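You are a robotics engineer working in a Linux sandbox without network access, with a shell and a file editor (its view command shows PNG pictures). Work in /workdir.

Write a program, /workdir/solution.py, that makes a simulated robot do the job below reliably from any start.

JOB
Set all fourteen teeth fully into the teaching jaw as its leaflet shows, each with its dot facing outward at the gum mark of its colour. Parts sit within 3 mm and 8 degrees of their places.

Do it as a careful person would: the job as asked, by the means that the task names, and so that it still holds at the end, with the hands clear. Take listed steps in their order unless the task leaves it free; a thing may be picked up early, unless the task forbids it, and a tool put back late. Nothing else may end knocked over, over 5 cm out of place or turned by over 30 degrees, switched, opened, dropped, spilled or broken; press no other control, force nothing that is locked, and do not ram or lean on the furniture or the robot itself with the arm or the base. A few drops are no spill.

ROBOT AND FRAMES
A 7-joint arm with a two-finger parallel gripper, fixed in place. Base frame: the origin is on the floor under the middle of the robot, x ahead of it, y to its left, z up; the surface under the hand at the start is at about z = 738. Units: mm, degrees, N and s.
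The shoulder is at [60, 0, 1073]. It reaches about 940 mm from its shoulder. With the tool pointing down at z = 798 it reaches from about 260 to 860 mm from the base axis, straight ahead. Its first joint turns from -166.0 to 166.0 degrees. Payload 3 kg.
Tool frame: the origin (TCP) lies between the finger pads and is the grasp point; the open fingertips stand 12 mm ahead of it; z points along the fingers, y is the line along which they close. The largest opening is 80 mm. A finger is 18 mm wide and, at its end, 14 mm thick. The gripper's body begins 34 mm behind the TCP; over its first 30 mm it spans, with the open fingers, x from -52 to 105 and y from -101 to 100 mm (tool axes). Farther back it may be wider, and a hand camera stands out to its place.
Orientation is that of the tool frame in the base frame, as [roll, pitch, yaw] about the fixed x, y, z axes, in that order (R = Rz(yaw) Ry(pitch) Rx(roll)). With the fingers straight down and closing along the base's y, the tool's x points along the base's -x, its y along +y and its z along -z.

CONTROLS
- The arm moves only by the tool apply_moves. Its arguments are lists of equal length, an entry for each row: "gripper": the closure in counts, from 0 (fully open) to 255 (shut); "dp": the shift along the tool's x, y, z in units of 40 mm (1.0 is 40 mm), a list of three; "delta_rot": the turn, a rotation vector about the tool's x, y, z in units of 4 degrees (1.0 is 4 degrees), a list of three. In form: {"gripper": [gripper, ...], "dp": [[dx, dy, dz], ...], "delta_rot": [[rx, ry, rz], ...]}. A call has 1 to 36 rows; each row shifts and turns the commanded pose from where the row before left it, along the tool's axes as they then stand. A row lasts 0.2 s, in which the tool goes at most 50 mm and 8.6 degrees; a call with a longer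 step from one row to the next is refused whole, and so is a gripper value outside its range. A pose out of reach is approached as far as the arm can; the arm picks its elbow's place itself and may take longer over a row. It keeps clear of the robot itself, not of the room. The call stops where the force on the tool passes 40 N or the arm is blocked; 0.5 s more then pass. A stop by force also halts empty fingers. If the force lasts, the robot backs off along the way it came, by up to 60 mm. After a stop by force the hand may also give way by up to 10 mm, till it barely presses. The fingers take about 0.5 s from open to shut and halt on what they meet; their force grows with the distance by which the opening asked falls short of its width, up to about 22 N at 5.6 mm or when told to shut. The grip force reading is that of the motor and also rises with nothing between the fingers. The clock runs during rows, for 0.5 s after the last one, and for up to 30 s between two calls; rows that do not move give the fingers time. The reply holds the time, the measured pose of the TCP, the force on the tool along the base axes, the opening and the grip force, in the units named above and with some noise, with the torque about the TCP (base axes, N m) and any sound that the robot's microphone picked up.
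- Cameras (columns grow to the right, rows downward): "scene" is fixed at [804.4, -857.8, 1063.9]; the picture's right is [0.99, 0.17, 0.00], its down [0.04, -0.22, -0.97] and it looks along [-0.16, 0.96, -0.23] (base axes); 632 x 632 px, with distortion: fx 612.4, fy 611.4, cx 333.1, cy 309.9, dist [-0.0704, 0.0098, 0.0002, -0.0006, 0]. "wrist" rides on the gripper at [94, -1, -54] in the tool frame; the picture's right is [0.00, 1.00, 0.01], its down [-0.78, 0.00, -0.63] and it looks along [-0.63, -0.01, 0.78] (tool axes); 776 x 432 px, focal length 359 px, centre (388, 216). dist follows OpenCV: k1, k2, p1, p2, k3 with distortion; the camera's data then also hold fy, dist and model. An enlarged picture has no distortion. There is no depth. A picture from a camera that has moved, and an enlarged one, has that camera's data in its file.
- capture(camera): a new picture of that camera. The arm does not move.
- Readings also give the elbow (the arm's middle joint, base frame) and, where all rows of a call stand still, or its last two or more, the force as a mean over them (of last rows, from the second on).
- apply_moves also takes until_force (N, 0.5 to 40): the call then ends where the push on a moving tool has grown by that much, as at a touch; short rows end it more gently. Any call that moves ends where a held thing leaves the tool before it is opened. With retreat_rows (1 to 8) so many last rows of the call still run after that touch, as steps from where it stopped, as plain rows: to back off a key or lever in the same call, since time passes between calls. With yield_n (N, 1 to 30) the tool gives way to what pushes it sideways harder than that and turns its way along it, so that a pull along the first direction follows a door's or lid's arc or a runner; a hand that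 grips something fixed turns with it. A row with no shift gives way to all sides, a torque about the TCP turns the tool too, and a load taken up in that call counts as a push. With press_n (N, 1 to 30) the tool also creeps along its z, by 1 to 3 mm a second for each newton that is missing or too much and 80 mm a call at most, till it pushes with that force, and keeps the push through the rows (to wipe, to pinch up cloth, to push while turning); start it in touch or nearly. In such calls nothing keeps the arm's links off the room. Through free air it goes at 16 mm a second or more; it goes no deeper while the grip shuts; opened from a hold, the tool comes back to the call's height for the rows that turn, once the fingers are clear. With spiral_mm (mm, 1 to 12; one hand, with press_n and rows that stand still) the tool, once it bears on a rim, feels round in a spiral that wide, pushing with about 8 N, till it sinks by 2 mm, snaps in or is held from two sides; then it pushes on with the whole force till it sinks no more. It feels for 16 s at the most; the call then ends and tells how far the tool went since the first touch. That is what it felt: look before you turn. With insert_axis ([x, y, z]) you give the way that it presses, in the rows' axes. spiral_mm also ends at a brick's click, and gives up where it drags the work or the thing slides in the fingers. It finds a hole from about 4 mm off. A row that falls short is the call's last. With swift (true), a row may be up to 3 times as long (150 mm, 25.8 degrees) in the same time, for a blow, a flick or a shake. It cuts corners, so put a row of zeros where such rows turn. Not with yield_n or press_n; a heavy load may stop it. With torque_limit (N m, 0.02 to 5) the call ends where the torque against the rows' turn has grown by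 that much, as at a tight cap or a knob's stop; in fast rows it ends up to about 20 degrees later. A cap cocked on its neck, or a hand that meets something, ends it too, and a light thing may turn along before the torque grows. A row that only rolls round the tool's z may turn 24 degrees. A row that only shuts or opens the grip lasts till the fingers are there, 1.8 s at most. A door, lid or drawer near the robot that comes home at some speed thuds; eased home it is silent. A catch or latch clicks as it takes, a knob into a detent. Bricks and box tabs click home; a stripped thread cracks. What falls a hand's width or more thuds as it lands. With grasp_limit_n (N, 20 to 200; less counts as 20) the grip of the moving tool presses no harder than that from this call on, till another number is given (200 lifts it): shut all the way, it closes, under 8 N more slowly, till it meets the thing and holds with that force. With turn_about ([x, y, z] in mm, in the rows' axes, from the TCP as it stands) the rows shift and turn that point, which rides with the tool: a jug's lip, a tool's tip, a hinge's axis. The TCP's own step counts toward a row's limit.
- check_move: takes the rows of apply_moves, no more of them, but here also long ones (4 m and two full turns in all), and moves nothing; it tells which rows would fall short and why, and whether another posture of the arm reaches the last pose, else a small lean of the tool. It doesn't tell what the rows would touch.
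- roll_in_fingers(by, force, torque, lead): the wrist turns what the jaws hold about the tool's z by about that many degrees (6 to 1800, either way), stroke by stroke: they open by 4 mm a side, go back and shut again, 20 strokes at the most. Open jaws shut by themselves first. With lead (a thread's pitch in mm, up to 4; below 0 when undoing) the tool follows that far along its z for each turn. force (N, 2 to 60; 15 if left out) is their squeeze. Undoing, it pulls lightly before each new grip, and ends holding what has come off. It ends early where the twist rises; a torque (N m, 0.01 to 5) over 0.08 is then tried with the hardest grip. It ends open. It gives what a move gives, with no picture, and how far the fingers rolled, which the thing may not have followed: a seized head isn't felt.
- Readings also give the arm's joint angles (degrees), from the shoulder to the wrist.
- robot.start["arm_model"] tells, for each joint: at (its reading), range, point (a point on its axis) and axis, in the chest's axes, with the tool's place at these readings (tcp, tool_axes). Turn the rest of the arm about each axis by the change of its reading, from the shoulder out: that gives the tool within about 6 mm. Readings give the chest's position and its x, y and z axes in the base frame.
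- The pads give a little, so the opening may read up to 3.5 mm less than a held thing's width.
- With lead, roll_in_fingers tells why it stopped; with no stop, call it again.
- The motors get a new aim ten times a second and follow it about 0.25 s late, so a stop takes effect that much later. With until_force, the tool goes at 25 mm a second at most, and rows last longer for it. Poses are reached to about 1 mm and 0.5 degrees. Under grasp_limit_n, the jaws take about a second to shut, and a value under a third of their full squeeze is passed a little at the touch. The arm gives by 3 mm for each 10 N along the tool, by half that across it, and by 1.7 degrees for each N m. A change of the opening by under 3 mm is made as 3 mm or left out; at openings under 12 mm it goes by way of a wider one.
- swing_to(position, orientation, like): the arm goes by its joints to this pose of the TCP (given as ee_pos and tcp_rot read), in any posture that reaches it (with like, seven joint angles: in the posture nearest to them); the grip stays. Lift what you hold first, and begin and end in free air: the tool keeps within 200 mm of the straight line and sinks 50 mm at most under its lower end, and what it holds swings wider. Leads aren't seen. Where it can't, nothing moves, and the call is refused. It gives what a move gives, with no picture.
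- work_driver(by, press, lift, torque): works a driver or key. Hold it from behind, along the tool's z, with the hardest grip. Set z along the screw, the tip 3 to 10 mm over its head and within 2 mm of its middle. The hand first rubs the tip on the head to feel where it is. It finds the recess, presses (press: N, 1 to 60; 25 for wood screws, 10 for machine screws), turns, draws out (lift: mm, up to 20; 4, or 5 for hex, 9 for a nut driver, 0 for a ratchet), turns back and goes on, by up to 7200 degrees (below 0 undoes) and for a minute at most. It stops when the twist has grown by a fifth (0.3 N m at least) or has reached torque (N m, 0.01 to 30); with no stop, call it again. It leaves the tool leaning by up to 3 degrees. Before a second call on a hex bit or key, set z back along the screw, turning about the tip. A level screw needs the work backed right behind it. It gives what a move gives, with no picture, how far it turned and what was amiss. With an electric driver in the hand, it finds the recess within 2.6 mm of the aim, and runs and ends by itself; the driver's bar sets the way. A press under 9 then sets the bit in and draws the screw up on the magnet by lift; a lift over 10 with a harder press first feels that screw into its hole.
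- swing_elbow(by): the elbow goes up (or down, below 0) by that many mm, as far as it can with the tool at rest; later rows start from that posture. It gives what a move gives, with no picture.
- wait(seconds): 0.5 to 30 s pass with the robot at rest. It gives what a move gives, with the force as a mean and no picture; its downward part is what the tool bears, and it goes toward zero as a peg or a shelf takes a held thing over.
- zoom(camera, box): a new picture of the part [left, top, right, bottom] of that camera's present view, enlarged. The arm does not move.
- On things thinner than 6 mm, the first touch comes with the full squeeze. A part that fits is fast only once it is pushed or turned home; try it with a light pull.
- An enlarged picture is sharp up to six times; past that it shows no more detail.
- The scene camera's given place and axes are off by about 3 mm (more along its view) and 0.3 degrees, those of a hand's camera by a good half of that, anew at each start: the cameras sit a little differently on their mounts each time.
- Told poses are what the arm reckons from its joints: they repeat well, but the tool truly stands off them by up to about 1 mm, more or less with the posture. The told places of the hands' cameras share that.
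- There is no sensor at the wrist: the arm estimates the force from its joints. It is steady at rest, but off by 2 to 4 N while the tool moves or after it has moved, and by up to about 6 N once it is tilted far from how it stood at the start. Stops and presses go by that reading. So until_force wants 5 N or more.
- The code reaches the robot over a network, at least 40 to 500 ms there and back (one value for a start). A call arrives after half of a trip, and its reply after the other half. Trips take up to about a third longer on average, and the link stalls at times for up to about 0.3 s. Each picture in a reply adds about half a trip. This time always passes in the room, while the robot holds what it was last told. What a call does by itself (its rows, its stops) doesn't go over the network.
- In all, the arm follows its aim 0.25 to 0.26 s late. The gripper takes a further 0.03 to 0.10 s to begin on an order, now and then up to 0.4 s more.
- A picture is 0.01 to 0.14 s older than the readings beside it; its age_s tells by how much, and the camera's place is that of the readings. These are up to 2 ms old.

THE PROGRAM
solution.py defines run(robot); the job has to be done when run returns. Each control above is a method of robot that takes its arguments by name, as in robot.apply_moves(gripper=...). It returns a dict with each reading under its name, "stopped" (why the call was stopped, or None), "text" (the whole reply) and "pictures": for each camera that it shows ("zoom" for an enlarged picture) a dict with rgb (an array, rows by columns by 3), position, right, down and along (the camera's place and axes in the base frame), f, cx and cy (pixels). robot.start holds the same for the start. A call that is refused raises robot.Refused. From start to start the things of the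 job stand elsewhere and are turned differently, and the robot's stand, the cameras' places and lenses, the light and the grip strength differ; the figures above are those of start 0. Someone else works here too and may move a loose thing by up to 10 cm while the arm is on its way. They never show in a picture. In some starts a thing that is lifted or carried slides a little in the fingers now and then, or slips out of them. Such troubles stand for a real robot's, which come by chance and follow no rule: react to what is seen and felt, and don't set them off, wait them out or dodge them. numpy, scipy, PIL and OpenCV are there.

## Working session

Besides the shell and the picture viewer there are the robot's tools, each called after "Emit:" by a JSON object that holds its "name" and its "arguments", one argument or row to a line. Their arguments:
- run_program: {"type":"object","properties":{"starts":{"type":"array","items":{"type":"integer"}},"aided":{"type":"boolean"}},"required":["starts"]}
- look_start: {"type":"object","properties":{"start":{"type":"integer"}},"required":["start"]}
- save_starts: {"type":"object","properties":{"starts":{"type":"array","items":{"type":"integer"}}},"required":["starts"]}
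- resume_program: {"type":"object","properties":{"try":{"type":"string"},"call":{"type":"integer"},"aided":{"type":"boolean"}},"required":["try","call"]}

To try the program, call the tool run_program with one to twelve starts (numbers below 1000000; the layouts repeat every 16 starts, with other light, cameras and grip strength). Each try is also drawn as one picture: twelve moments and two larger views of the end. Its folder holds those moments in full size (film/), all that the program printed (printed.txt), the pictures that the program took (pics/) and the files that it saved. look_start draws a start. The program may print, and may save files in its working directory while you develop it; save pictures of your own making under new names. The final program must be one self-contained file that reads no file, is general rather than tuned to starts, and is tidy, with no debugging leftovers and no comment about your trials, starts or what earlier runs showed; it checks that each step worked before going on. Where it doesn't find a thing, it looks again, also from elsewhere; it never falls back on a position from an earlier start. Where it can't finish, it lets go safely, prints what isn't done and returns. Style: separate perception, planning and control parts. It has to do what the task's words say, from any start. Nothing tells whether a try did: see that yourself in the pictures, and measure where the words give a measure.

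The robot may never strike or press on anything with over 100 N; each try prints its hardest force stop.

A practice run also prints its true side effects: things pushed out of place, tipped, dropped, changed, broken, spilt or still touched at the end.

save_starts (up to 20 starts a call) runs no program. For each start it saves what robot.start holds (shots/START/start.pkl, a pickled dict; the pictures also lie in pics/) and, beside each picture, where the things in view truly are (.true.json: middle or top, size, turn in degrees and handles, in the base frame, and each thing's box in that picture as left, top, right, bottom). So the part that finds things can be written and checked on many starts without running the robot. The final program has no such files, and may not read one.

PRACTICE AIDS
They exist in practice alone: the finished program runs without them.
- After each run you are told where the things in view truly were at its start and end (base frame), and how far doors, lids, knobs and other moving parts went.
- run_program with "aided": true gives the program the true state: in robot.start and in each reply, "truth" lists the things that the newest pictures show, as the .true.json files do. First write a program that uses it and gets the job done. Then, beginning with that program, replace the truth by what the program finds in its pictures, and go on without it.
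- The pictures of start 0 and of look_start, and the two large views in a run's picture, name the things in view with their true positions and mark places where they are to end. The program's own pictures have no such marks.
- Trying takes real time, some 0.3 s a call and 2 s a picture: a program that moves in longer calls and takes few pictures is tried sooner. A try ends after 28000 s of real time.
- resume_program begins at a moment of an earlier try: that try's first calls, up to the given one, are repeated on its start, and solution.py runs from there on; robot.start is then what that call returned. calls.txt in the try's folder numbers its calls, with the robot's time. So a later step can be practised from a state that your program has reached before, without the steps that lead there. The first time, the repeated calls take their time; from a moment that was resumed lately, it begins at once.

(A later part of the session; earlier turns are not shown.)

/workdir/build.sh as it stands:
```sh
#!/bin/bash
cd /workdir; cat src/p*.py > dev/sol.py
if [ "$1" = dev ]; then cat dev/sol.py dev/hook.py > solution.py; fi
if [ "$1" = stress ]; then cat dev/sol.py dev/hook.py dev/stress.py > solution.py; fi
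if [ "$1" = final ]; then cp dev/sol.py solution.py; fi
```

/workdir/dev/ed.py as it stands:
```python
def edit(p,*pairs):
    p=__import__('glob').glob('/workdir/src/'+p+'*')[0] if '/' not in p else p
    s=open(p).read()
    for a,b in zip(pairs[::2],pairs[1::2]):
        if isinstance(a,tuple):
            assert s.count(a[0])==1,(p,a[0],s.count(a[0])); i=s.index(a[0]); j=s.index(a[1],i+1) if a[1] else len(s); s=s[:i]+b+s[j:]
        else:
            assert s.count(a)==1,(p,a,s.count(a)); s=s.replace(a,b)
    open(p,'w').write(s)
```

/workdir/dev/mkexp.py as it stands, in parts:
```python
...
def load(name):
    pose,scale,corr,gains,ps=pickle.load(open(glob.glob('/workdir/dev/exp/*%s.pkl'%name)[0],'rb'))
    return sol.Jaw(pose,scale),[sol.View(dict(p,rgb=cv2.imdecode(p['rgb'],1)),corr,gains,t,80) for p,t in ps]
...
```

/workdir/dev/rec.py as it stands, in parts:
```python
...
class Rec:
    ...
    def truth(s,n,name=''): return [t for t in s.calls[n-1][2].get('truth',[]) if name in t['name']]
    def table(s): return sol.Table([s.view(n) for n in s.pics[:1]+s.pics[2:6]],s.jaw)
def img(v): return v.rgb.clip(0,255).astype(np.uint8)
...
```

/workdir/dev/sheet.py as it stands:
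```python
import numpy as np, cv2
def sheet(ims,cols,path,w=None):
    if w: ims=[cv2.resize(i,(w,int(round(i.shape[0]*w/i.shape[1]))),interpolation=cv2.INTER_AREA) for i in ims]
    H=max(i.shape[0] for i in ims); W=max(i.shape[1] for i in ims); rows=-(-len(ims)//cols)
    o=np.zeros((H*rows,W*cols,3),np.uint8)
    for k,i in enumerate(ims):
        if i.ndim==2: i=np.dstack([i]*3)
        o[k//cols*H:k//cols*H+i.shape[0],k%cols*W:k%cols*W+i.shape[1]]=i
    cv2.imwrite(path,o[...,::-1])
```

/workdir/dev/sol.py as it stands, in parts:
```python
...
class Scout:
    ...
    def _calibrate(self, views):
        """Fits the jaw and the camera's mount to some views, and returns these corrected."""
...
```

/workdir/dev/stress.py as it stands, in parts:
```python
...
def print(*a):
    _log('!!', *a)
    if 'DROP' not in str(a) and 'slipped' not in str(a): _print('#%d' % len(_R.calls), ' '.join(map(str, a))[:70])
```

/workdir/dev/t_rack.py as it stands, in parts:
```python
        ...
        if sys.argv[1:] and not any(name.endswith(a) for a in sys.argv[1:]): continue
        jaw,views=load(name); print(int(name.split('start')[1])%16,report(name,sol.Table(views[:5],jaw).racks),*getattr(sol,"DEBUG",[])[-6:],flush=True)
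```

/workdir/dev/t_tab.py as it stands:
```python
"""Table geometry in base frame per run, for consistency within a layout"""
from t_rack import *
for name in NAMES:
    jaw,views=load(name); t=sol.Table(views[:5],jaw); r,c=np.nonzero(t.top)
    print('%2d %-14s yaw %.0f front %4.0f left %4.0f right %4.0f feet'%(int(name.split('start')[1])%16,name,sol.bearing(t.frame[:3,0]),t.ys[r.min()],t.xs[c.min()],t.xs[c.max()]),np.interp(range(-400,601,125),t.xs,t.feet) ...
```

View /workdir/pics/a.png

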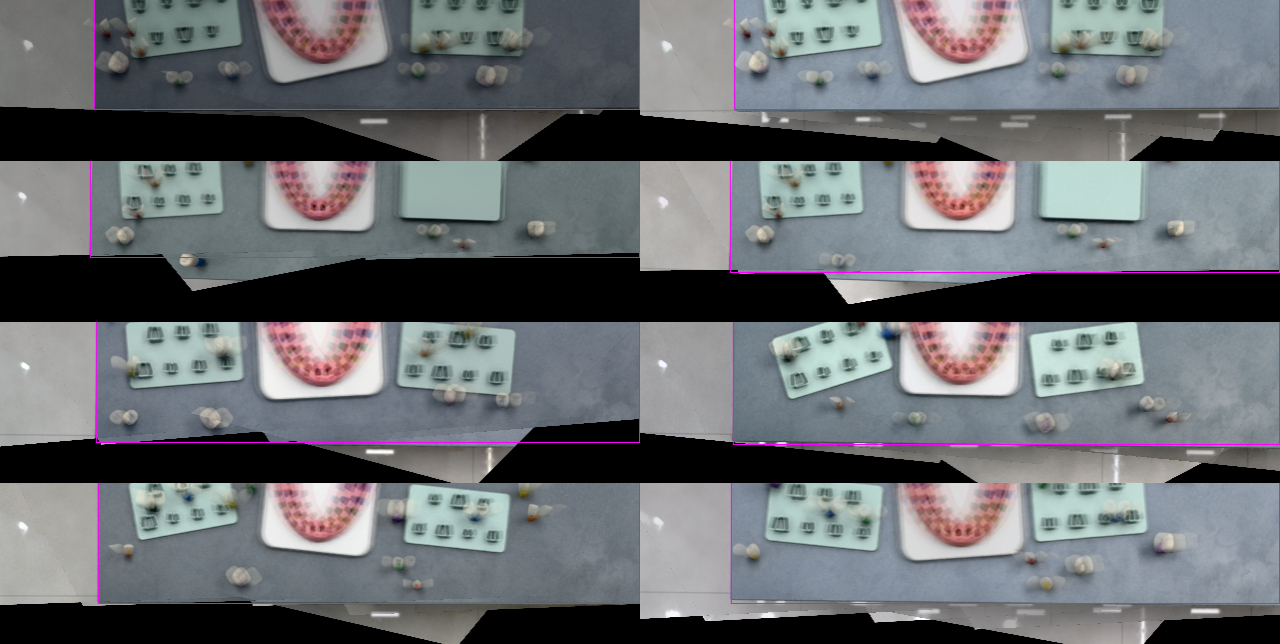

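```bash
cd /workdir && cat src/p6*.py; grep -n "in_strip\|edge_distance\|middle_line" src/*.py | cut -c1-60; awk '{print $1,$6}' /tmp/tab_new.txt | awk '{a[$1]=a[$1]" "$2} END{for(k=0;k<16;k++)print k":"a[k]}'
```

```text
# =============================================================================================
# Perception: teeth among the other things
# =============================================================================================


class Tooth:
    """A tooth and where it is believed to be. side is 1 or -1 once it sits in the jaw."""

    def __init__(self, shape, pose, doubtful=False):
        self.shape, self.kind, self.pose, self.side, self.doubtful = shape, shape.kind, pose, None, doubtful

    @property
    def middle(self):
        return apply(self.pose, self.shape.middle)

    @property
    def points(self):
        points = self.shape.points
        return apply(self.pose, points[points[:, 2] >= self.shape.root_length] if self.side else points)


def gum_pieces(jaw):
    sections = jaw.place(gum_sections())
    return [np.vstack(pair) for pair in zip(sections, sections[1:])]


def covered(view, things, point=None, slack=0):
    """The part of a picture that the fingers and some convex things cover; given a point, only things before it."""
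    mask = view.fingers_at(view.gap + slack)
    for points in things:
        before = point is None or (length((points.mean(0) - view.eye)[:2]) < length((point - view.eye)[:2])
                                   and points[:, 2].max() > point[2] - 4)
        if before and view.depth(points).min() > 10:
            fill_hull(mask, view.project(points), 1)
    return mask


def spread_views(views, worths, point, most):
    """A few of some views of a point: those worth most, near ones, at a slant, and from different sides."""
    def merit(view):
        way = view.eye - point
        apart = min([angle_between(way, other.eye - point) for other in chosen] + [35])
        return worths[view] * apart * min(angle_between(way, UP), 40) * view.pixels_per_mm(point) ** 0.5 / length(way)

    chosen, left = [], list(views)
    while left and len(chosen) < most:
        left.sort(key=merit)
        chosen.append(left.pop())
    return chosen


def locate_among(shape, near, reach, views, things, jaw, rolls=12):
    """Fits of a tooth that other things may hide, best first. On the gum its root may have sunk into a socket."""
    hidden = [covered(view, things, near) for view in views]
    fits = locate(shape, near, reach, views, hidden, jaw.table, rolls)
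    if jaw.socket_distance(near) < 20:
        sunk = locate(shape.without_root(), near, reach, views, hidden, jaw.table, rolls)
        if sunk and jaw.socket_distance(sunk[0].pose[:3, 3]) < 7 and sunk[0].pose[2, 3] < jaw.pose[2, 3] - 5:
            return sunk if not fits or presence(sunk[0]) > presence(fits[0]) else fits
    return fits


def strays_on_gum(view, jaw, seated):
    """Where ivory shows over the gum that belongs to no seated tooth: places and areas."""
    zoom = view.pixels_per_mm(jaw.pose[:3, 3])
    known = cv2.dilate(covered(view, [tooth.points for tooth in seated]), np.ones((7, 7)))
    stray = np.uint8((view.ivory > 0.5) & (covered(view, gum_pieces(jaw)) > known))
    return [(view.on_level(pixel, jaw.pose[2, 3] + 8), area / zoom ** 2)
            for pixel, area in blobs(cv2.morphologyEx(stray, cv2.MORPH_OPEN, np.ones((5, 5))), 70 * zoom ** 2)]


def find_teeth(shape, views, table, jaw, known):
    """The fits of what looks like loose teeth of one kind in some pictures."""
    seated = [tooth for tooth in known if tooth.side]
    fixed = gum_pieces(jaw) + [tooth.points for tooth in seated]
    spots = [(point, area, view) for view in views
             for point, area in (paint_spots(view, shape, covered(view, fixed), table.z + 12)
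                                 + strays_on_gum(view, jaw, seated))
             if table.in_strip(point) and table.in_sight(view.eye, point)]
    fits = []
    for _ in range(8):
        if not spots:
            break
        points, areas, sources = map(np.array, zip(*spots))
        near = length(points[:, None] - points) < 18
        group = near[(near @ np.sqrt(areas)).argmax()]
        spots = [spot for spot, taken in zip(spots, group) if not taken]
        place = np.average(points[group], 0, areas[group]) + UP * 10
        things = fixed + [tooth.points for tooth in known
                          if not tooth.side and tooth.kind is not shape.kind
                          and 17 < length((tooth.middle - place)[:2]) < 100]
        showing = [view for view in views if view.shows(place, 25) and table.in_sight(view.eye, place)]
        chosen = spread_views(showing, {view: 1 + 9 * (view in sources[group]) for view in showing}, place, 4)
        if len(chosen) > 1:
            fits += locate_among(shape, place, 24, chosen, things, jaw, 8)[:1]
    return fits


def still_there(shape, pose, view, hidden):
    """Whether a tooth is within 3 mm of a pose, as far as a picture can tell."""
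    if len(edge_matches(shape, pose, view, hidden)) < 40:
        return True
    poses = [pose, refine(shape, pose, [view], [hidden], (4, 3, 2, 1.2, 0.7), NUDGED)]
    return any(length(seen[:3, 3] - pose[:3, 3]) < 3 and presence(judge(shape, seen, [view], [hidden])) > -0.1
               for seen in poses)


def fit_twist(shape, guess, view, hidden):
    """A round crown may turn in the fingers about its own axis, which only the root shows."""
    def fitted(angle):
        top = shape.root_length - 0.5
        reaches = 1.5, 1, 0.7, 0.5, 0.5
        pose = refine(shape, rolled(guess, angle), [view], [hidden], reaches, TWISTED, guess[:3, :3], 0.3, top)
        match = np.mean([0] + edge_matches(shape, pose, view, hidden, 0.3, top))
        return match - 0.004 * angle_between(pose[:3, 0], guess[:3, 0]), pose

    return max(map(fitted, (0, -8, 8)), key=lambda entry: entry[0])[1]


def fit_held(shape, guess, view, others, trust):
    """The pose of a tooth in the fingers. The less the trust (0 to 1) in the guess, the sooner it counts as slid."""
    nearer = [tooth.points for tooth in others if view.depth(tooth.middle) < view.depth(apply(guess, shape.middle))]
    views, hidden, axes = [view], [covered(view, nearer, slack=4)], view.tool[:3, :3]
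    starts = [(0.0, guess, GRIPPED, (2, 1.2, 0.7)), (0.11 * trust, guess, SLID, (3, 2, 1.2, 0.7, 0.7, 0.5))]
    swings = np.vstack([np.zeros(3), 20 * np.eye(3), -20 * np.eye(3)])
    for swing, (x, z) in itertools.product(swings, ((0, 0), (4, 4), (-4, -4))):
        pose = shifted(turned(guess, turn(axes @ swing), view.tool[:3, 3]), axes @ (x, 0, z))
        starts.append((0.1 + 0.25 * trust, pose, SWUNG, (4, 3, 2, 1.2, 0.7, 0.7)))
    fits = [(doubt, judge(shape, refine(shape, pose, views, hidden, reaches, spread, axes, 0.8), views, hidden))
            for doubt, pose, spread, reaches in starts]
    best = max(fits, key=lambda entry: entry[1].score - entry[0])[1]
    return fit_twist(shape, best.pose, view, hidden[0]) if presence(best) > -0.1 else guess


def fit_seated(shape, seat, view, neighbours):
    """The fit of a tooth in its socket, of which only the collar and the crown show."""
    shape = shape.without_root()
    views, hidden = [view], [covered(view, [tooth.points for tooth in neighbours], seat[:3, 3])]
    poses = [refine(shape, shifted(seat, UP * rise), views, hidden, (3, 2, 1.2, 0.7), SOCKETED) for rise in (0, 5, 10)]
    return max((judge(shape, pose, views, hidden) for pose in poses), key=lambda fit: fit.score)


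def is_home(tooth, fit):
    return fit is not None and fit.pose[2, 3] - tooth.pose[2, 3] < 2.0
src/p5_table.py:140:    def edge_distance(self, points):
src/p5_table.py:156:    def in_strip(self, point):
src/p5_table.py:157:        return self.edge_distance(point)
src/p5_table.py:159:    def middle_line(self, x):
src/p6_world.py:79:             if table.in_strip(point) and
src/p8_plan.py:128:        points = points[(self.room.floor(
src/p8_plan.py:131:        costs = (30 * ramp(clear, 45, 10)
src/p8_plan.py:206:                       table.edge_distanc
src/p9_control.py:264:        points = [self.table.middle_li
0: -162 -162 -162 -162 -162
1: -150 -150 -150 -150
2: -160 -158 -160 -158
3: -194 -194 -192 -194 -192
4: -178 -178 -178 -146
5: -202 -152 -158 -182
6: -200 -200 -198 -200
7: -188 -184 -188 -188
8: -148 -148 -148 -148
9: -188 -200 -184 -206 -206
10: -172 -172 -172 -172
11: -192 -188
12: -168 -146 -162 -168
13: -200 -172 -190
14: -186 -186
15: -206 -206 -206 -202 -204
```

```bash
cd /workdir && export OMP_NUM_THREADS=1 && sed 's/views\[:5\]/views[:10]/' dev/t_tab.py > dev/t_tab10.py && sed 's/views\[:5\]/views[:10]/' dev/t_rack.py > dev/t_rack10.py && (python dev/t_rack10.py > /tmp/rack10.txt &) ; cd /workdir; python dev/t_tab10.py > /tmp/tab10.txt; sleep 8; rm dev/t_tab10.py dev/t_rack10.py; awk '{print $1,$6}' /tmp/tab10.txt | awk '{a[$1]=a[$1]" "$2} END{for(k=0;k<16;k++)print k":"a[k]}'; grep -v " n2 " /tmp/rack10.txt; grep MISSED /tmp/rack10.txt | head; awk '{print $1,$4"/"$8}' /tmp/tab10.txt | awk '{a[$1]=a[$1]" "$2} END{for(k=0;k<16;k++)print k":"a[k]}'; python - <<'EOF'
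import re,numpy as np
for a,b in zip(open('/tmp/tab_new.txt'),open('/tmp/tab10.txt')):
    f=lambda l:np.array(l.split('[')[1][:-2].split(),float)+np.radians(float(l.split()[3])-float(a.split()[3]))*np.arange(-400,601,125)
    d=f(b)-f(a)
    if np.abs(d[:-1]).max()>6: print(a.split()[1],d.round())
EOF
```

```text
0: -158 -162 -160 -162 -162
1: -150 -152 -152 -152
2: -156 -158 -160 -158
3: -192 -194 -190 -194 -192
4: -176 -176 -176 -172
5: -202 -186 -196 -186
6: -200 -198 -196 -200
7: -188 -184 -188 -188
8: -148 -146 -146 -146
9: -200 -202 -202 -200 -202
10: -172 -172 -172 -172
11: -190 -190
12: -164 -164 -164 -168
13: -198 -196 -198
14: -184 -186
15: -202 -200 -204 -200 -202
0: -47/-408 -47/-408 -46/-410 -47/-408 -47/-408
1: -39/-468 -39/-468 -39/-468 -39/-468
2: -6/-452 -7/-452 -6/-452 -7/-452
3: -43/-452 -43/-440 -43/-442 -43/-440 -43/-440
4: -44/-450 -44/-450 -44/-452 -44/-450
5: -49/-460 -47/-472 -48/-468 -46/-474
6: -46/-464 -48/-458 -48/-458 -48/-458
7: -40/-464 -41/-464 -40/-464 -40/-462
8: -48/-458 -48/-458 -48/-458 -48/-458
9: -50/-452 -51/-448 -51/-448 -52/-448 -51/-450
10: -49/-446 -49/-444 -49/-446 -49/-444
11: -50/-428 -50/-430
12: -43/-442 -43/-458 -43/-442 -43/-444
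13: -42/-444 -42/-444 -42/-444
14: -46/-456 -48/-436
15: -42/-456 -41/-456 -42/-456 -44/-452 -44/-452
018_start4001 [ -1.  -1.  -1.   2.   2.  -0.   2. 136. 138.]
016_start2009 [  0.   0.   0.   0.   0.   0.   2. 182. 182.]
017_start3017 [  2.   2.   0.   0.   0.   0.  -2. 176. 176.]
```

```bash
cd /workdir && export OMP_NUM_THREADS=1 && python - <<'EOF'
import sys; sys.path.insert(0,'dev')
from ed import edit
edit('p9','self._calibrate(views + [view for view in close if view])[:len(views)]','self._calibrate(views + [view for view in close if view])')
edit('p5',('''        found = onset.max(0) > 0.15''','''        return ndimage.minimum_filter1d'''),'''        feet, found = self.ys[onset.argmax(0)], onset.max(0) > 0.15
        if found.sum() < 60:
            return np.full(len(self.xs), self.ys[-1])
        found &= feet < np.median(feet[found]) + 80
        feet = ndimage.median_filter(feet[found], 51, mode="mirror") - 3.0
''')
EOF
./build.sh; sed -i 's/views\[:5\]/views[:10]/' dev/t_tab.py dev/t_rack.py; sed -i 's/s.pics\[:1\]+s.pics\[2:6\]/s.pics[:1]+s.pics[2:11]/' dev/rec.py; uniq -c runs/018_start4010/printed.txt; python - <<'EOF'
import json,glob,os,numpy as np
fs=sorted(glob.glob('/workdir/runs/018_start4010/pics/*_zoom.json'),key=lambda f:int(os.path.basename(f).split('_')[0]))
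zs=[l.split()[0] for l in open('/workdir/runs/018_start4010/calls.txt') if 'zoom' in l]
for f,z in list(zip(fs,zs))[:140]:
    p=json.load(open(f))
    if p['position'][0]>740 and p['f']>500: print(os.path.basename(f),z,p['position'],p['f'])
EOF
for r in 010_start10 015_start1002 016_start2010; do grep -n "_plan large incisor" runs/$r/log.txt | head -4 | cut -c1-150; done
```

```text
      1 Setback: a large incisor has slipped out of the fingers.
      2 There is no way to take the large incisor.
      1 Setback: a large incisor is not where it was.
      8 There is no way to take the large incisor.
      1 Not done; not in the jaw: large incisor.
124_zoom.json 104 [787.5, 189.8, 919.4] 976.5
127_zoom.json 107 [786.7, 190.1, 917.7] 969.3
131_zoom.json 111 [742.3, 36.6, 856.6] 779.3
182_zoom.json 156 [796.0, -11.6, 897.8] 1033.1
186_zoom.json 159 [888.3, 80.2, 899.5] 1023.4
191_zoom.json 164 [976.7, -64.3, 882.6] 778.0
221_zoom.json 191 [878.5, 28.0, 901.9] 1035.2
227_zoom.json 196 [903.9, 38.5, 900.6] 1020.2
272_zoom.json 238 [879.8, 28.1, 900.3] 1030.0
277_zoom.json 243 [904.2, 38.8, 902.0] 1023.2
361_zoom.json 322 [903.0, 38.4, 902.2] 1024.7
364_zoom.json 325 [879.1, 28.3, 900.7] 1031.6
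411_zoom.json 369 [879.9, 27.6, 896.4] 1016.3
414_zoom.json 372 [904.7, 38.6, 900.5] 1022.5
462_zoom.json 418 [879.0, 27.3, 901.5] 1033.1
465_zoom.json 421 [904.2, 39.1, 900.5] 1021.0
544_zoom.json 497 [878.4, -361.7, 920.1] 927.6
548_zoom.json 501 [880.9, -269.3, 897.8] 861.0
31:#113 _plan large incisor h31 phi90 pitch+0 w20.0 open+14 -> 1 tilt0 toolpitch+0
40:#136 _plan large incisor h6 phi26 pitch+30 w16.3 open+29 -> [421 257] tilt85 toolpitch+35
47:#158 _plan large incisor h35 phi26 pitch-25 w19.5 open+28 -> [399 270] tilt0 toolpitch+65
55:#179 _plan large incisor h28 phi90 pitch+6 w20.0 open+14 -> -1 tilt0 toolpitch+6
33:#136 _plan large incisor h31 phi90 pitch+6 w20.0 open+14 -> -1 tilt0 toolpitch+6
42:#163 _plan large incisor h9 phi27 pitch+30 w16.7 open+29 -> [702 -134] tilt85 toolpitch+35
54:#195 _plan large incisor h9 phi27 pitch+35 w16.5 open+17 -> [724 -114] tilt85 toolpitch+40
61:#217 _plan large incisor h25 phi26 pitch-30 w19.5 open+14 -> [693 -110] tilt0 toolpitch+60
107:#334 _plan large incisor h31 phi90 pitch+6 w20.0 open+14 -> -1 tilt0 toolpitch+6
116:#363 _plan large incisor h9 phi26 pitch+36 w16.7 open+46 -> [700 -135] tilt85 toolpitch+41
128:#401 _plan large incisor NONE
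137:#431 _plan large incisor h32 phi77 pitch-30 w20.1 open+14 -> [393 313] tilt0 toolpitch+57
```

```bash
cd /workdir && export OMP_NUM_THREADS=1 && sed -n 160,176p runs/018_start4010/calls.txt | tr '\n' ';' && python - <<'EOF'
import sys; sys.path.insert(0,'dev')
from rec import *
d='/workdir/runs/018_start4010/pics/'
sheet([cv2.imread(d+n+'_zoom.png')[...,::-1].copy() for n in ('182','186','191','221','227','361')],3,'/workdir/pics/a.png',420)
EOF
sed -n 40,47p runs/010_start10/log.txt | cut -c1-190; sed -n 42,61p runs/015_start1002/log.txt | cut -c1-190
```

```text
160 274.3 s check_move;161 275.2 s check_move;162 283.1 s apply_moves;163 284.9 s apply_moves;164 285.0 s zoom;165 286.8 s apply_moves;166 289.0 s apply_moves;167 290.6 s apply_moves;168 290.8 s check_move;169 293.6 s apply_moves;170 295.1 s apply_moves;171 296.7 s apply_moves;172 296.9 s check_move;173 302.2 s apply_moves;174 303.4 s swing_to;175 304.6 s swing_to;176 304.8 s zoom;#136 _plan large incisor h6 phi26 pitch+30 w16.3 open+29 -> [421 257] tilt85 toolpitch+35
#139 still_there True [0.1 0.0] s1.83 c0.83 d+1.0 [940.2 -65.2 755.7] t90 y-115 ERR[-0.8 -0.2 -0.3] t90 y+0
#141 slide True err [-0.1 0.3 -0.0] F [-1.4 -1.9 0.0]
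#146 fit_held s1.82 c0.85 d+1.0 foot[3.3 -0.1 2.7] mid[3.9 -0.0 1.6] rot[1.0 2.8 0.7] gap 11.1 [395.1 271.7 775.7] t83 y56 ERR[0.1 -0.3 1.7] t84 y-1
#147 slide True err [-0.3 0.1 0.2] F [2.4 -0.4 0.2]
#148 slide True err [0.4 -0.1 0.9] F [-0.5 -0.5 2.9]
#156 locate n2 s1.83 c0.87 d+1.0 lead 0.34 [399.1 270.4 756.0] t90 y59 ERR[0.1 -0.6 -0.0] t90 y+0
#158 _plan large incisor h35 phi26 pitch-25 w19.5 open+28 -> [399 270] tilt0 toolpitch+65
#163 _plan large incisor h9 phi27 pitch+30 w16.7 open+29 -> [702 -134] tilt85 toolpitch+35
#165 still_there True [0.3 0.6] s1.93 c0.94 p+0.68 [939.5 -65.4 754.8] t90 y-115 ERR[-1.5 -0.4 -1.2] t90 y+0
#167 slide True err [-0.6 0.0 -0.3] F [-2.3 1.3 1.3]
!! Setback: the fingers did not close on the large incisor.
#173 swing_to {'position': [492.8, 99.6, 928.7], 'orientation': [180.0, -0.1, -139.3], 'like': [-4.231413702097085, -4.106068114873265, 17.345454545454544, 147.1175689506696, 2.0080552889677
#187 find_teeth large incisor [948 -61 755] t89 s1.75 c0.85 p+0.56
#187 find_teeth canine [825 -215 775] t0 s1.54 c0.86 p+0.49
#187 find_teeth small premolar 
#187 find_teeth large premolar 
#187 find_teeth large molar [771 -195 771] t0 s1.60 c0.90 p+0.52
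#187 find_teeth small molar [775 -202 772] t40 s1.29 c0.90 p+0.21
#193 locate n2 s1.89 c0.91 p+0.65 lead 0.31 [948.0 -61.1 755.1] t90 y-98 ERR[-1.0 -0.1 -0.9] t90 y+0
#195 _plan large incisor h9 phi27 pitch+35 w16.5 open+17 -> [724 -114] tilt85 toolpitch+40
#197 still_there True [0.4 0.2] s1.95 c0.93 p+0.69 [948.0 -61.1 755.1] t90 y-98 ERR[-1.0 -0.1 -0.9] t90 y+0
#199 slide True err [-0.1 -0.6 -0.0] F [-5.6 -1.2 2.3]
#203 fit_held s1.76 c0.87 p+0.54 foot[0.5 2.0 0.4] mid[0.6 0.4 0.3] rot[2.1 0.2 -3.1] gap 14.2 [733.7 -138.1 776.5] t85 y-157 ERR[-1.3 -0.1 -0.5] t84 y+0
#204 slide True err [-0.8 -0.4 -0.6] F [-1.8 0.8 4.1]
#205 slide True err [0.6 0.1 0.6] F [-2.6 -0.1 4.4]
#215 locate n2 s1.93 c0.93 p+0.69 lead 0.34 [735.6 -138.7 755.4] t90 y-158 ERR[-1.4 0.3 -0.6] t90 y+0
#217 _plan large incisor h25 phi26 pitch-30 w19.5 open+14 -> [693 -110] tilt0 toolpitch+60
```

View /workdir/pics/a.png

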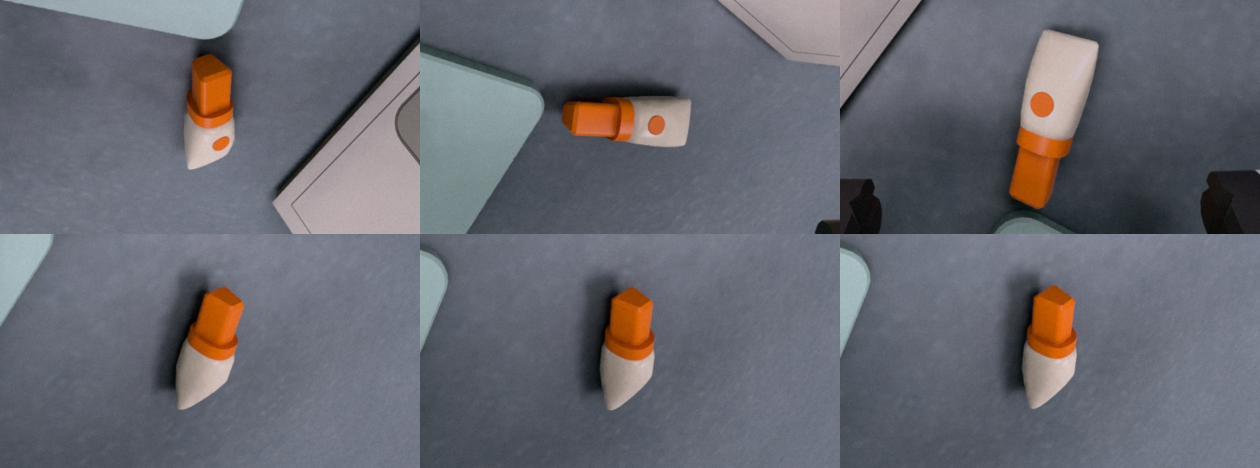

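```bash
cd /workdir && cat > solution.py <<'EOF'
def run(robot):
    print(robot.start["text"][:700])
    print([k for k in robot.start])
EOF
```

```text
(no output)
```

Emit:
{"name": "resume_program", "arguments": {
  "try": "018_start4010",
  "call": 169
}}

```text
start 4010: the program ran to its end; ended at 294 s after 0 calls; force stops 0; side effects: none; picture: runs/019_start4010/film.png
truly, at the start (base frame, mm): teaching jaw middle [594.0, 179.0, 765.0], turned -53.0 degrees; small incisor tooth middle [415.0, 326.0, 773.0], turned -153.0 degrees; small incisor tooth middle [841.0, 46.0, 773.0], turned -177.0 degrees; large incisor tooth middle [941.0, -65.0, 756.0], turned -115.0 degrees; large incisor tooth middle [490.0, 295.0, 773.0], turned 179.0 degrees; canine tooth middle [321.0, 383.0, 775.0], turned -50.0 degrees; canine tooth middle [827.0, -216.0, 775.0], turned -47.0 degrees; small premolar tooth middle [648.0, -52.0, 772.0], turned -154.0 degrees; small premolar tooth middle [467.0, 382.0, 778.0], turned 90.0 degrees; large premolar tooth middle [516.0, 417.0, 778.0], turned 65.0 degrees; large premolar tooth middle [626.0, -30.0, 757.0], turned 152.0 degrees; large molar tooth middle [319.0, 310.0, 770.0], turned -16.0 degrees; large molar tooth middle [773.0, -196.0, 770.0], turned -35.0 degrees; small molar tooth middle [730.0, 108.0, 770.0], turned -13.0 degrees; small molar tooth middle [366.0, 435.0, 776.0], turned -134.0 degrees
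truly, at the end (base frame, mm): teaching jaw middle [594.0, 179.0, 765.0], turned -53.0 degrees; small incisor tooth middle [529.0, 142.0, 792.0], turned -65.0 degrees; small incisor tooth middle [541.0, 127.0, 792.0], turned -41.0 degrees; large incisor tooth middle [956.0, -106.0, 757.0], turned -9.0 degrees; large incisor tooth middle [525.0, 162.0, 793.0], turned -89.0 degrees; canine tooth middle [321.0, 383.0, 775.0], turned -50.0 degrees; canine tooth middle [827.0, -216.0, 775.0], turned -47.0 degrees; small premolar tooth middle [648.0, -52.0, 772.0], turned -154.0 degrees; large premolar tooth middle [626.0, -30.0, 757.0], turned 152.0 degrees; large molar tooth middle [319.0, 310.0, 770.0], turned -16.0 degrees; large molar tooth middle [773.0, -196.0, 770.0], turned -35.0 degrees; small molar tooth middle [366.0, 435.0, 776.0], turned -134.0 degrees; tooth rack middle [784.0, -25.0, 757.0], turned -39.0 degrees; jaw leaflet middle [943.0, 169.0, 886.0], turned -49.0 degrees
clock: 293.6
ee_pos: [871.7, -73.5, 817.7]
tcp_rot: [-158.8, -2.9, -72.7]
wrist_force: [-1.2, -0.7, -1.1]
ft_torque: [0.25, -0.06, 0.14]
finger_gap: 0.0
finger_force: 27.6
joint angles: [-23.2, 62.6, 24.6, 70.2, -25.2, 31.6, -103.4]
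elbow: [363.0, -91.9, 1152.1]
joints allow a turn about the tool's z of: [260.0, -120.0]
chest position: [-0.1, 0.2, 1073.0]
chest axes: [[1.0, 0.0, 0.0], [0.0, 1.0, 0.0], [0.0, 0.0, 1.0]]
stopped in row 11: the held thing left the tool; the commanded pose is now the measured one
['stopped', 'text', 'clock', 'ee_pos', 'tcp_rot', 'wrist_force', 'ft_torque', 'finger_gap', 'finger_force', 'joint angles', 'elbow', "joints allow a turn about the tool's z of", 'chest position', 'chest axes', 'stopped in row 11', 'pictures', 'arm_model']
```

```bash
cd /workdir && ./build.sh final && cat dev/t_sim.py && cat dev/t_case.py && sed -n 1,165p src/p1*.py | cut -c1-130
```

```text
"""kinematic dry run: t_sim.py job S..  |  t_sim.py mc N S.."""
import sys,pickle,time,os; sys.path.insert(0,'dev')
import sol; from sol import *
np.set_printoptions(precision=0,suppress=True,linewidth=170)
START=pickle.load(open('shots/0/start.pkl','rb'))
def world(s):
    f=f'dev/world{s}.pkl'
    if not os.path.exists(f):
        import t_plan; tb,jaw,teeth=t_plan.world(s); pickle.dump((tb,jaw,[(KINDS.index(t.kind),t.pose) for t in teeth]),open(f,'wb'))
    np.set_printoptions(precision=0); tb,jaw,o=pickle.load(open(f,'rb')); return tb,jaw,[Tooth(ToothShape(KINDS[i],jaw.scale),p) for i,p in o]
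class Fake:
    class Refused(Exception): pass
    def __init__(s): s.start=START; s.L=Linkage(START); s.q=np.array(START['joint angles']); s.gap=80; s.width=20; s.swings=0; s.qs=[]
    def r(s):
        T=s.L.forward(s.q)[0]; s.qs.append(s.q)
        return {'ee_pos':T[:3,3],'tcp_rot':Rotation.from_matrix(T[:3,:3]).as_euler('xyz',degrees=True),'joint angles':s.q,'finger_gap':s.gap,'stopped':None}
    def apply_moves(s,gripper,dp,delta_rot,**k):
        T=s.L.forward(s.q)[0]
        for p,r in zip(dp,delta_rot): T=T@make_pose(np.array(p)*40,turn(np.array(r)*4)); s.q=s.L.solve(s.q,T)
        s.gap=s.width-1.2 if gripper[-1]==255 else 80*(1-gripper[-1]/255); return s.r()
    def check_move(s,**k): return {}
    def swing_to(s,like,**k):
        a=s.L.forward(s.q)[0]; m=s.L.forward((s.q+like)/2)[0]; DEV.append(length(apply(a,HAND_POINTS)-apply(m,HAND_POINTS)).max()); s.q=np.array(like); s.swings+=1; return s.r()
DEV=[0]
np.set_printoptions(precision=0)
class V:
    def __init__(s,arm): s.eye=(arm.pose@arm.camera.mount)[:3,3]
Arm.look=lambda s,*a:V(s); sol.covered=lambda *a:None; sol.still_there=lambda *a:True; sol.settle=lambda sh,p,*a:p; sol.fit_held=lambda sh,g,*a:g
Scout.jaw_in=lambda s,v:s.jaw; Scout.socket_fit=lambda s,t,v:Fit(t.pose,1,1,1); Scout.find_jaw_again=lambda s:None; Scout._update_teeth=lambda *a:None
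_insp=Scout.inspect
def insp(s,t):
    sol.locate_among=lambda *a:[Fit(t.pose,1,1,1)]; v=_insp(s,t)
    if len(v)<2: print('   few views',t.middle)
    return v
Scout.inspect=insp
LOG=[]; _plan=Fitter._plan
def plan(s,t,avoid):
    t0=time.time(); p=_plan(s,t,avoid); dt=time.time()-t0
    if p is None: LOG.append('%s %s t%d NONE %.0fs'%(t.kind.name,t.middle[:2],tilt_of(t.pose),dt)); return p
    g=p.grasp; s.arm.robot.width=g.width; c=apply(inverse(g.held),(0,0,3)); tool=p.goal@inverse(g.held); room=s.scout.room(t)
    if not p.side or dt>2: LOG.append('%s %s t%d h%d phi%d p%+d o+%d (%.0f) -> %s t%d p%+d (%.0f) %.0fs'%(t.kind.name,t.middle[:2],tilt_of(t.pose),c[2]/t.shape.scale,bearing(np.abs(g.held[1,:2])),np.degrees(np.arcsin(g.tool[2,0])),g.opening-g.width,room.hand_room(g.tool),p.side or p.goal[:2,3],tilt_of(p.goal),np.degrees(np.arcsin(tool[2,0])),room.hand_room(tool),dt))
    return p
Fitter._plan=plan
def setup(s):
    tb,jaw,teeth=world(s); R=Fake(); arm=Arm(R); sc=Scout(arm); sc.table,sc.jaw,sc.teeth=tb,jaw,teeth; LOG.clear(); return R,sc,Fitter(arm,sc)
def heights(room,pts):
    h=room.floor(pts); d,i=room.tree.query(pts[:,:2],k=12,distance_upper_bound=3.5); z=np.r_[room.points[:,2],0][i].max(1); return np.maximum(h,z)
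def scatter(s,seed):
    rng=np.random.default_rng(seed+1000*s); R,sc,F=setup(s); i=rng.integers(len(sc.teeth)); t=sc.teeth[i]
    for o in sc.teeth[:i]: o.side=-1 if sc.seated(o.kind) else 1; o.pose=sc.jaw.seat(o.kind,o.side)
    room=sc.room(t); room.tree=cKDTree(room.points[:,:2]); G=sc.table.grid.reshape(-1,3)
    while 1:
        p=G[rng.integers(len(G))].copy() if seed%2 else sc.jaw.place((rng.uniform(-120,120),rng.uniform(-100,110),0))
        if not(380<length(p[:2])<880) or sc.table.edge_distance(p)<10 or abs(sc.table.local(p)[0])>450: continue
        yaw,roll=rng.uniform(0,360),rng.choice([0,90,180,270,0,180,30]); c=[]
        for dx,dy,tilt in itertools.product((-8,0,8),(-8,0,8),(85,65,50,105)):
            ax=turn(UP*yaw)@turn((0,tilt,0))@turn(UP*roll); q=make_pose(p+(dx,dy,0)-ax@t.shape.middle*1.15,ax); pts=apply(q,t.shape.points)
            lift=(heights(room,pts)-pts[:,2]).max(); c.append((lift+.01*(abs(dx)+abs(dy)),shifted(q,UP*lift)))
        t.pose=min(c,key=lambda x:x[0])[1]
        if sc.table.stand_distance(t.points).min()>0 and t.points[:,2].min()<sc.jaw.pose[2,3]+1 and cKDTree(np.vstack([o.points for o in room.teeth])[:,:2]).query(t.points[:,:2])[0].min()>2: return R,sc,F,t
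if __name__=='__main__':
  if sys.argv[1]=='job':
    for s in map(int,sys.argv[2:]):
        R,sc,F=setup(s); t0=time.time(); sol.MOST_SETBACKS=3
        for k in KINDS: F.fit_pair(k)
        print('start',s,sc.missing(),'swings',R.swings,'dev %.1f'%max(DEV),'q',np.min(R.qs,0),np.max(R.qs,0),'%.0fs'%(time.time()-t0)); [print('   ',l) for l in LOG]
  else:
    for s in map(int,sys.argv[3:]):
      res=[]
      for seed in range(int(sys.argv[2])):
        R,sc,F,t=scatter(s,seed); info='jaw %s stand %.0f near %.0f floor %.0f'%(apply(inverse(sc.jaw.pose),t.middle)[:2]/sc.jaw.scale,sc.table.stand_distance(t.points).min(),cKDTree(sc.room(t).points[:,:2]).query(t.points[:,:2])[0].min(),t.points[:,2].min()-sc.table.z)
        try:
            for n in range(6):
                if not (F._advance(t) or F._make_room(t)): break
                if t.side: break
        except Setback as e: LOG.append(str(e))
        res.append(n+1 if t.side else 0)
        if not t.side or n>3: print(' seed %d/%d %s'%(s,seed,info),*LOG[:2],sep=' | ',flush=True)
      print('start',s,res,flush=True)
"""t_case.py RUN:n .. : kinematic replay of planning for the tooth inspected last before call n"""
import sys; sys.path.insert(0,'/workdir/dev')
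from rec import Rec
import rec,t_sim; from t_sim import *
def case(a):
    name,n=a.split(':'); n=int(n); f='/tmp/case_%s_%d.pkl'%(name,n)
    if not os.path.exists(f):
        r=Rec(name); fits=pickle.load(open(r.dir+'/fits.pkl','rb')); e=[f for f in fits if f[0]=='inspect' and f[1]<=n][-1]
        pickle.dump((r.table(),r.jaw,e,r.truth(max(p for p in r.pics if p<=e[1]),' tooth'),r.reading(e[1])['joint angles']),open(f,'wb'))
    tb,jaw,e,tr,q=pickle.load(open(f,'rb'))
    R=Fake(); arm=Arm(R); R.q=np.array(q); arm.reading=R.r(); sc=Scout(arm); sc.table,sc.jaw=tb,jaw; LOG.clear()
    t=Tooth(ToothShape(KINDS[e[2]],jaw.scale),e[3]); sc.teeth=[t]
    for o in tr:
        k=[k for k in KINDS if k.name+' tooth'==o['name']]
        if k and length(t.middle-o['centre'])>8:
            sh=ToothShape(k[0],jaw.scale); ax=turn(UP*o['yaw'])@turn((o['tilt'],0,0)); x=Tooth(sh,make_pose(o['centre']-ax@sh.middle,ax)); sc.teeth.append(x)
            for s in (1,-1):
                if length(jaw.seat(k[0],s)[:3,3]-x.pose[:3,3])<4: x.side=s
    return R,sc,Fitter(arm,sc),t
_slide=Arm.slide
def slide(s,g,step=20,**k): return _slide(s,g,step,**k) and k.get('until_force')!=6
Arm.slide=slide
def press(s,f,poses,**k): LOG.append('DRAG %s pitch %.0f'%((poses[-1]-poses[0])[:2,3],np.degrees(np.arcsin(s.pose[2,0])))); s.follow(poses)
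Arm.press=press
def solve(F,t):
    try:
        for n in range(7):
            if not (F._advance(t) or F._drag(t) or F._make_room(t)): break
            if t.side: return n+1
    except Setback as e: LOG.append(str(e))
    return 0
if __name__=='__main__':
  for a in sys.argv[1:]:
    R,sc,F,t=case(a) if ':' in a else scatter(*map(int,a.split('/')))
    print(a,solve(F,t),*LOG[:3],sep='\n    ',flush=True)
# =============================================================================================
# Shapes (at scale 1; the scale of the set is measured at each start)
# =============================================================================================

# A tooth's frame: the origin is in the middle of the root's foot, z runs up to the crown and
# the dot faces -y. The jaw's frame lies in the top of the gum, with the incisors toward -y.
#   hues    the range of its paint's hue, also in the light that the pink gum throws back
#   socket  x, y and turn of the socket on the +x side, and the distance of its gum mark
#   root    half widths on the outer and inner side, and half depth
#   rings   height, half width and half depth of the collar's foot and of the crown's sections
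#   top     squareness of the sections, lean of the tip along y, and three cusp amplitudes
#   dot     height, radius and distance of its face from the axis
Kind = namedtuple("Kind", "name hues socket root rings top dot")

# In the order of the leaflet's steps. Black has no hue.
KINDS = (
    Kind("small incisor", (-9, 15), (8.54, -64.65, 12.7, 10.85), (4.28, 3.33, 4.88),
         ((14.9, 5.9, 7.2), (19.7, 6.1, 7.4), (24.5, 6.6, 8.2), (31.1, 7.3, 7.9),
          (36.9, 7.5, 5.5), (43.8, 7.3, 2.1), (44.6, 6.2, 1.1)),
         (2.5, -0.1, 0.4, 0.1, 0.1), (27.2, 2.9, 8.3)),
    Kind("large incisor", (20, 37), (24.96, -57.22, 34.7, 11.37), (4.93, 3.76, 5.20),
         ((15.0, 6.7, 7.7), (19.7, 6.8, 8.0), (24.3, 7.5, 8.8), (31.5, 8.1, 8.6),
          (37.0, 8.5, 6.3), (44.6, 8.3, 2.4), (45.5, 7.5, 1.8)),
         (2.4, -0.2, 0.3, 0.2, 0.1), (27.7, 2.9, 8.9)),
    Kind("canine", (41, 62), (39.65, -43.43, 50.6, 13.17), (5.77, 4.30, 6.33),
         ((15.0, 7.7, 9.3), (19.8, 7.7, 9.6), (24.5, 8.4, 10.6), (32.2, 9.3, 10.4),
          (38.9, 9.5, 8.1), (45.3, 6.1, 4.1), (49.0, 1.5, 1.8)),
         (2.5, -0.4, 0.6, 0.3, -0.1), (28.8, 2.8, 10.7)),
    Kind("small premolar", (92, 160), (51.47, -25.7, 61.3, 13.45), (5.74, 4.27, 6.47),
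         ((14.7, 7.6, 9.5), (19.9, 7.8, 9.9), (24.4, 8.7, 10.8), (31.2, 9.5, 10.8),
          (36.2, 9.6, 10.3), (39.0, 8.5, 9.4), (41.5, 5.6, 7.3)),
         (2.5, 0.1, -0.8, -1.2, -0.2), (26.7, 2.8, 10.9)),
    Kind("large premolar", (196, 240), (60.74, -5.44, 69.1, 14.63), (6.39, 4.72, 7.17),
         ((14.6, 8.4, 10.6), (19.7, 8.5, 11.0), (24.1, 9.7, 12.1), (31.2, 10.5, 12.0),
          (35.8, 10.4, 11.4), (38.4, 8.7, 10.1), (41.0, 5.9, 7.4)),
         (2.4, -0.1, -0.4, -0.8, -0.2), (26.4, 2.8, 12.1)),
    Kind("large molar", (252, 302), (69.09, 21.72, 76.7, 17.26), (9.79, 6.95, 8.93),
         ((14.8, 12.3, 13.2), (19.7, 12.6, 13.3), (23.1, 14.1, 14.7), (31.1, 15.8, 14.8),
          (35.7, 14.6, 13.9), (37.8, 12.4, 12.2), (38.7, 10.0, 9.0)),
         (2.7, -0.1, 0.0, 1.3, -1.7), (25.9, 2.8, 14.8)),
    Kind("small molar", None, (74.65, 53.59, 83.5, 16.48), (8.92, 6.34, 8.38),
         ((15.1, 11.3, 12.4), (19.6, 11.5, 12.5), (22.8, 12.9, 13.9), (28.9, 14.3, 13.9),
          (33.3, 14.5, 13.4), (35.9, 12.8, 12.1), (37.4, 9.0, 8.5)),
         (2.7, 0.0, 0.1, 0.3, -1.4), (25.7, 2.8, 14.1)),
)
PAINT, IVORY = 1, 2
ROOT_CHAMFER, ROOT_CORNER = 1.0, 1.55
GUM_HEIGHT, GUM_RIM, GUM_END, GUM_BULGE = 31.0, 3.6, 21.0, 2.5
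PLATE_HALF, PLATE_HEIGHT = (110.0, 99.0), 9.5
PLATE_MIDDLE = (0.0, 50.0, PLATE_HEIGHT - GUM_HEIGHT)
MARK_HALF = (4.55, 2.5)
SOCKET_DEPTH = 14.8
RACK_HEIGHT, RACK_PLATE = 17.0, 5.7

Part = namedtuple("Part", "points label")


class ToothShape:
    """A tooth as four convex parts: root, collar, crown and dot."""

    def __init__(self, kind, scale):
        self.kind, self.scale = kind, scale
        rings = self._rings()
        self.root = Part(self._root() * scale, PAINT)
        self.collar = Part(np.vstack(rings[:2]) * scale, PAINT)
        self.crown = Part(np.vstack(rings[1:]) * scale, IVORY)
        self.dot = Part(self._dot() * scale, PAINT)
        self.root_length = kind.rings[0][0] * scale
        self.neck = kind.rings[1][0] * scale
        self.points = np.vstack([self.root.points, self.collar.points, self.crown.points])
        self.height = self.points[:, 2].max()
        self.radius = length(self.points[:, :2]).max()
        self.middle = UP * self.height / 2

    def _root(self):
        levels = ((0.0, -ROOT_CHAMFER), (ROOT_CHAMFER, 0.0), (self.kind.rings[0][0], 0.0))
        return np.vstack([root_outline(self.kind, grown) + UP * z for z, grown in levels])

    def _rings(self):
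        squareness, lean, one, two, four = self.kind.top
        t = np.linspace(0, 2 * np.pi, 32, endpoint=False)
        r = (np.abs(np.cos(t)) ** squareness + np.abs(np.sin(t)) ** squareness) ** (-1 / squareness)
        cusps = one * np.sin(t) + two * np.cos(2 * t) + four * np.cos(4 * t)
        neck, tip = self.kind.rings[1][0], self.kind.rings[-1][0]
        rings = []
        for z, a, b in self.kind.rings:
            rise = ramp(z, neck, tip)
            rings.append(np.c_[a * r * np.cos(t), b * r * np.sin(t) + lean * rise ** 2, z + cusps * rise ** 3])
        return rings

    def _dot(self):
        z, radius, front = self.kind.dot
        t = np.linspace(0, 2 * np.pi, 16, endpoint=False)
        face = np.c_[radius * np.cos(t), np.full(16, -front), z + radius * np.sin(t)]
        return np.vstack([face, face + [0, 0.7, 0]])

    def without_root(self):
        shape = ToothShape(self.kind, self.scale)
        shape.root = None
        return shape

    def back_to_front(self, eye):
        """The parts in the order in which they cover each other for an eye in the tooth's frame."""
        crown = [self.crown, self.dot] if eye[1] < 0 else [self.dot, self.crown]
        base = [part for part in (self.root, self.collar) if part]
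        return base + crown if eye[2] > self.neck else crown + base[::-1]


def root_outline(kind, grown=0.0):
    """The rounded trapezoid of a root's section, grown by a margin."""
    outer, inner, depth = np.array(kind.root) - ROOT_CORNER
    slant = np.degrees(np.arctan2(outer - inner, 2 * depth))
    half = [np.array([x, y, 0]) + (ROOT_CORNER + grown) * towards(angle)
            for x, y, first, last in ((outer, -depth, -90, slant), (inner, depth, slant, 90))
            for angle in np.linspace(first, last, 4)]
    return np.vstack([half, np.array(half)[::-1] * [-1, 1, 1]])


def finger_boxes(gap):
    """Both fingers as boxes (low, high) in the tool frame."""
    boxes = []
    for x, y0, y1, z0, z1 in ((9, 0, 14.5, -6, 12), (9.5, 6, 20.5, -15, -6), (10.5, 11, 26.5, -34, -15)):
        boxes.append(((-x, gap / 2 + y0, z0), (x, gap / 2 + y1, z1)))
        boxes.append(((-x, -gap / 2 - y1, z0), (x, -gap / 2 - y0, z1)))
    return boxes


def socket_pose(kind, side):
    """A socket's mouth in the jaw's frame at scale 1, with the axes of its tooth; side is 1 or -1."""
    x, y, angle, _ = kind.socket
    return make_pose((side * x, y, 0), turn(UP * side * angle))


ARCH = [(kind, -1) for kind in KINDS[::-1]] + [(kind, 1) for kind in KINDS]
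MARKS = np.array([apply(socket_pose(kind, side), (0, -kind.socket[3], 0)) for kind, side in ARCH])


def gum_sections(grown=0.0):
    """The outer and inner edge points of the gum's top, from one end of the arch to the other."""
    stations = [(ARCH[0], -GUM_END)] + [(place, 0) for place in ARCH] + [(ARCH[-1], GUM_END)]
    return np.array([apply(socket_pose(kind, side),
                           [(x, way * (kind.socket[3] + GUM_RIM + grown), 0) for way in (-1, 1)])
                     for (kind, side), x in stations])


class Jaw(namedtuple("Jaw", "pose scale")):
    def place(self, points):
        return apply(self.pose, np.asarray(points) * self.scale)

    def socket(self, kind, side):
        local = socket_pose(kind, side)
        return self.pose @ make_pose(local[:3, 3] * self.scale, local[:3, :3])

    def seat(self, kind, side):
        """The pose of a tooth that is fully home."""
        return shifted(self.socket(kind, side), -UP * SOCKET_DEPTH * self.scale)

    def socket_distance(self, point):
        return min(length((self.socket(kind, side)[:3, 3] - point)[:2]) for kind, side in ARCH)

    @property
    def table(self):
        return self.pose[2, 3] - GUM_HEIGHT * self.scale
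```

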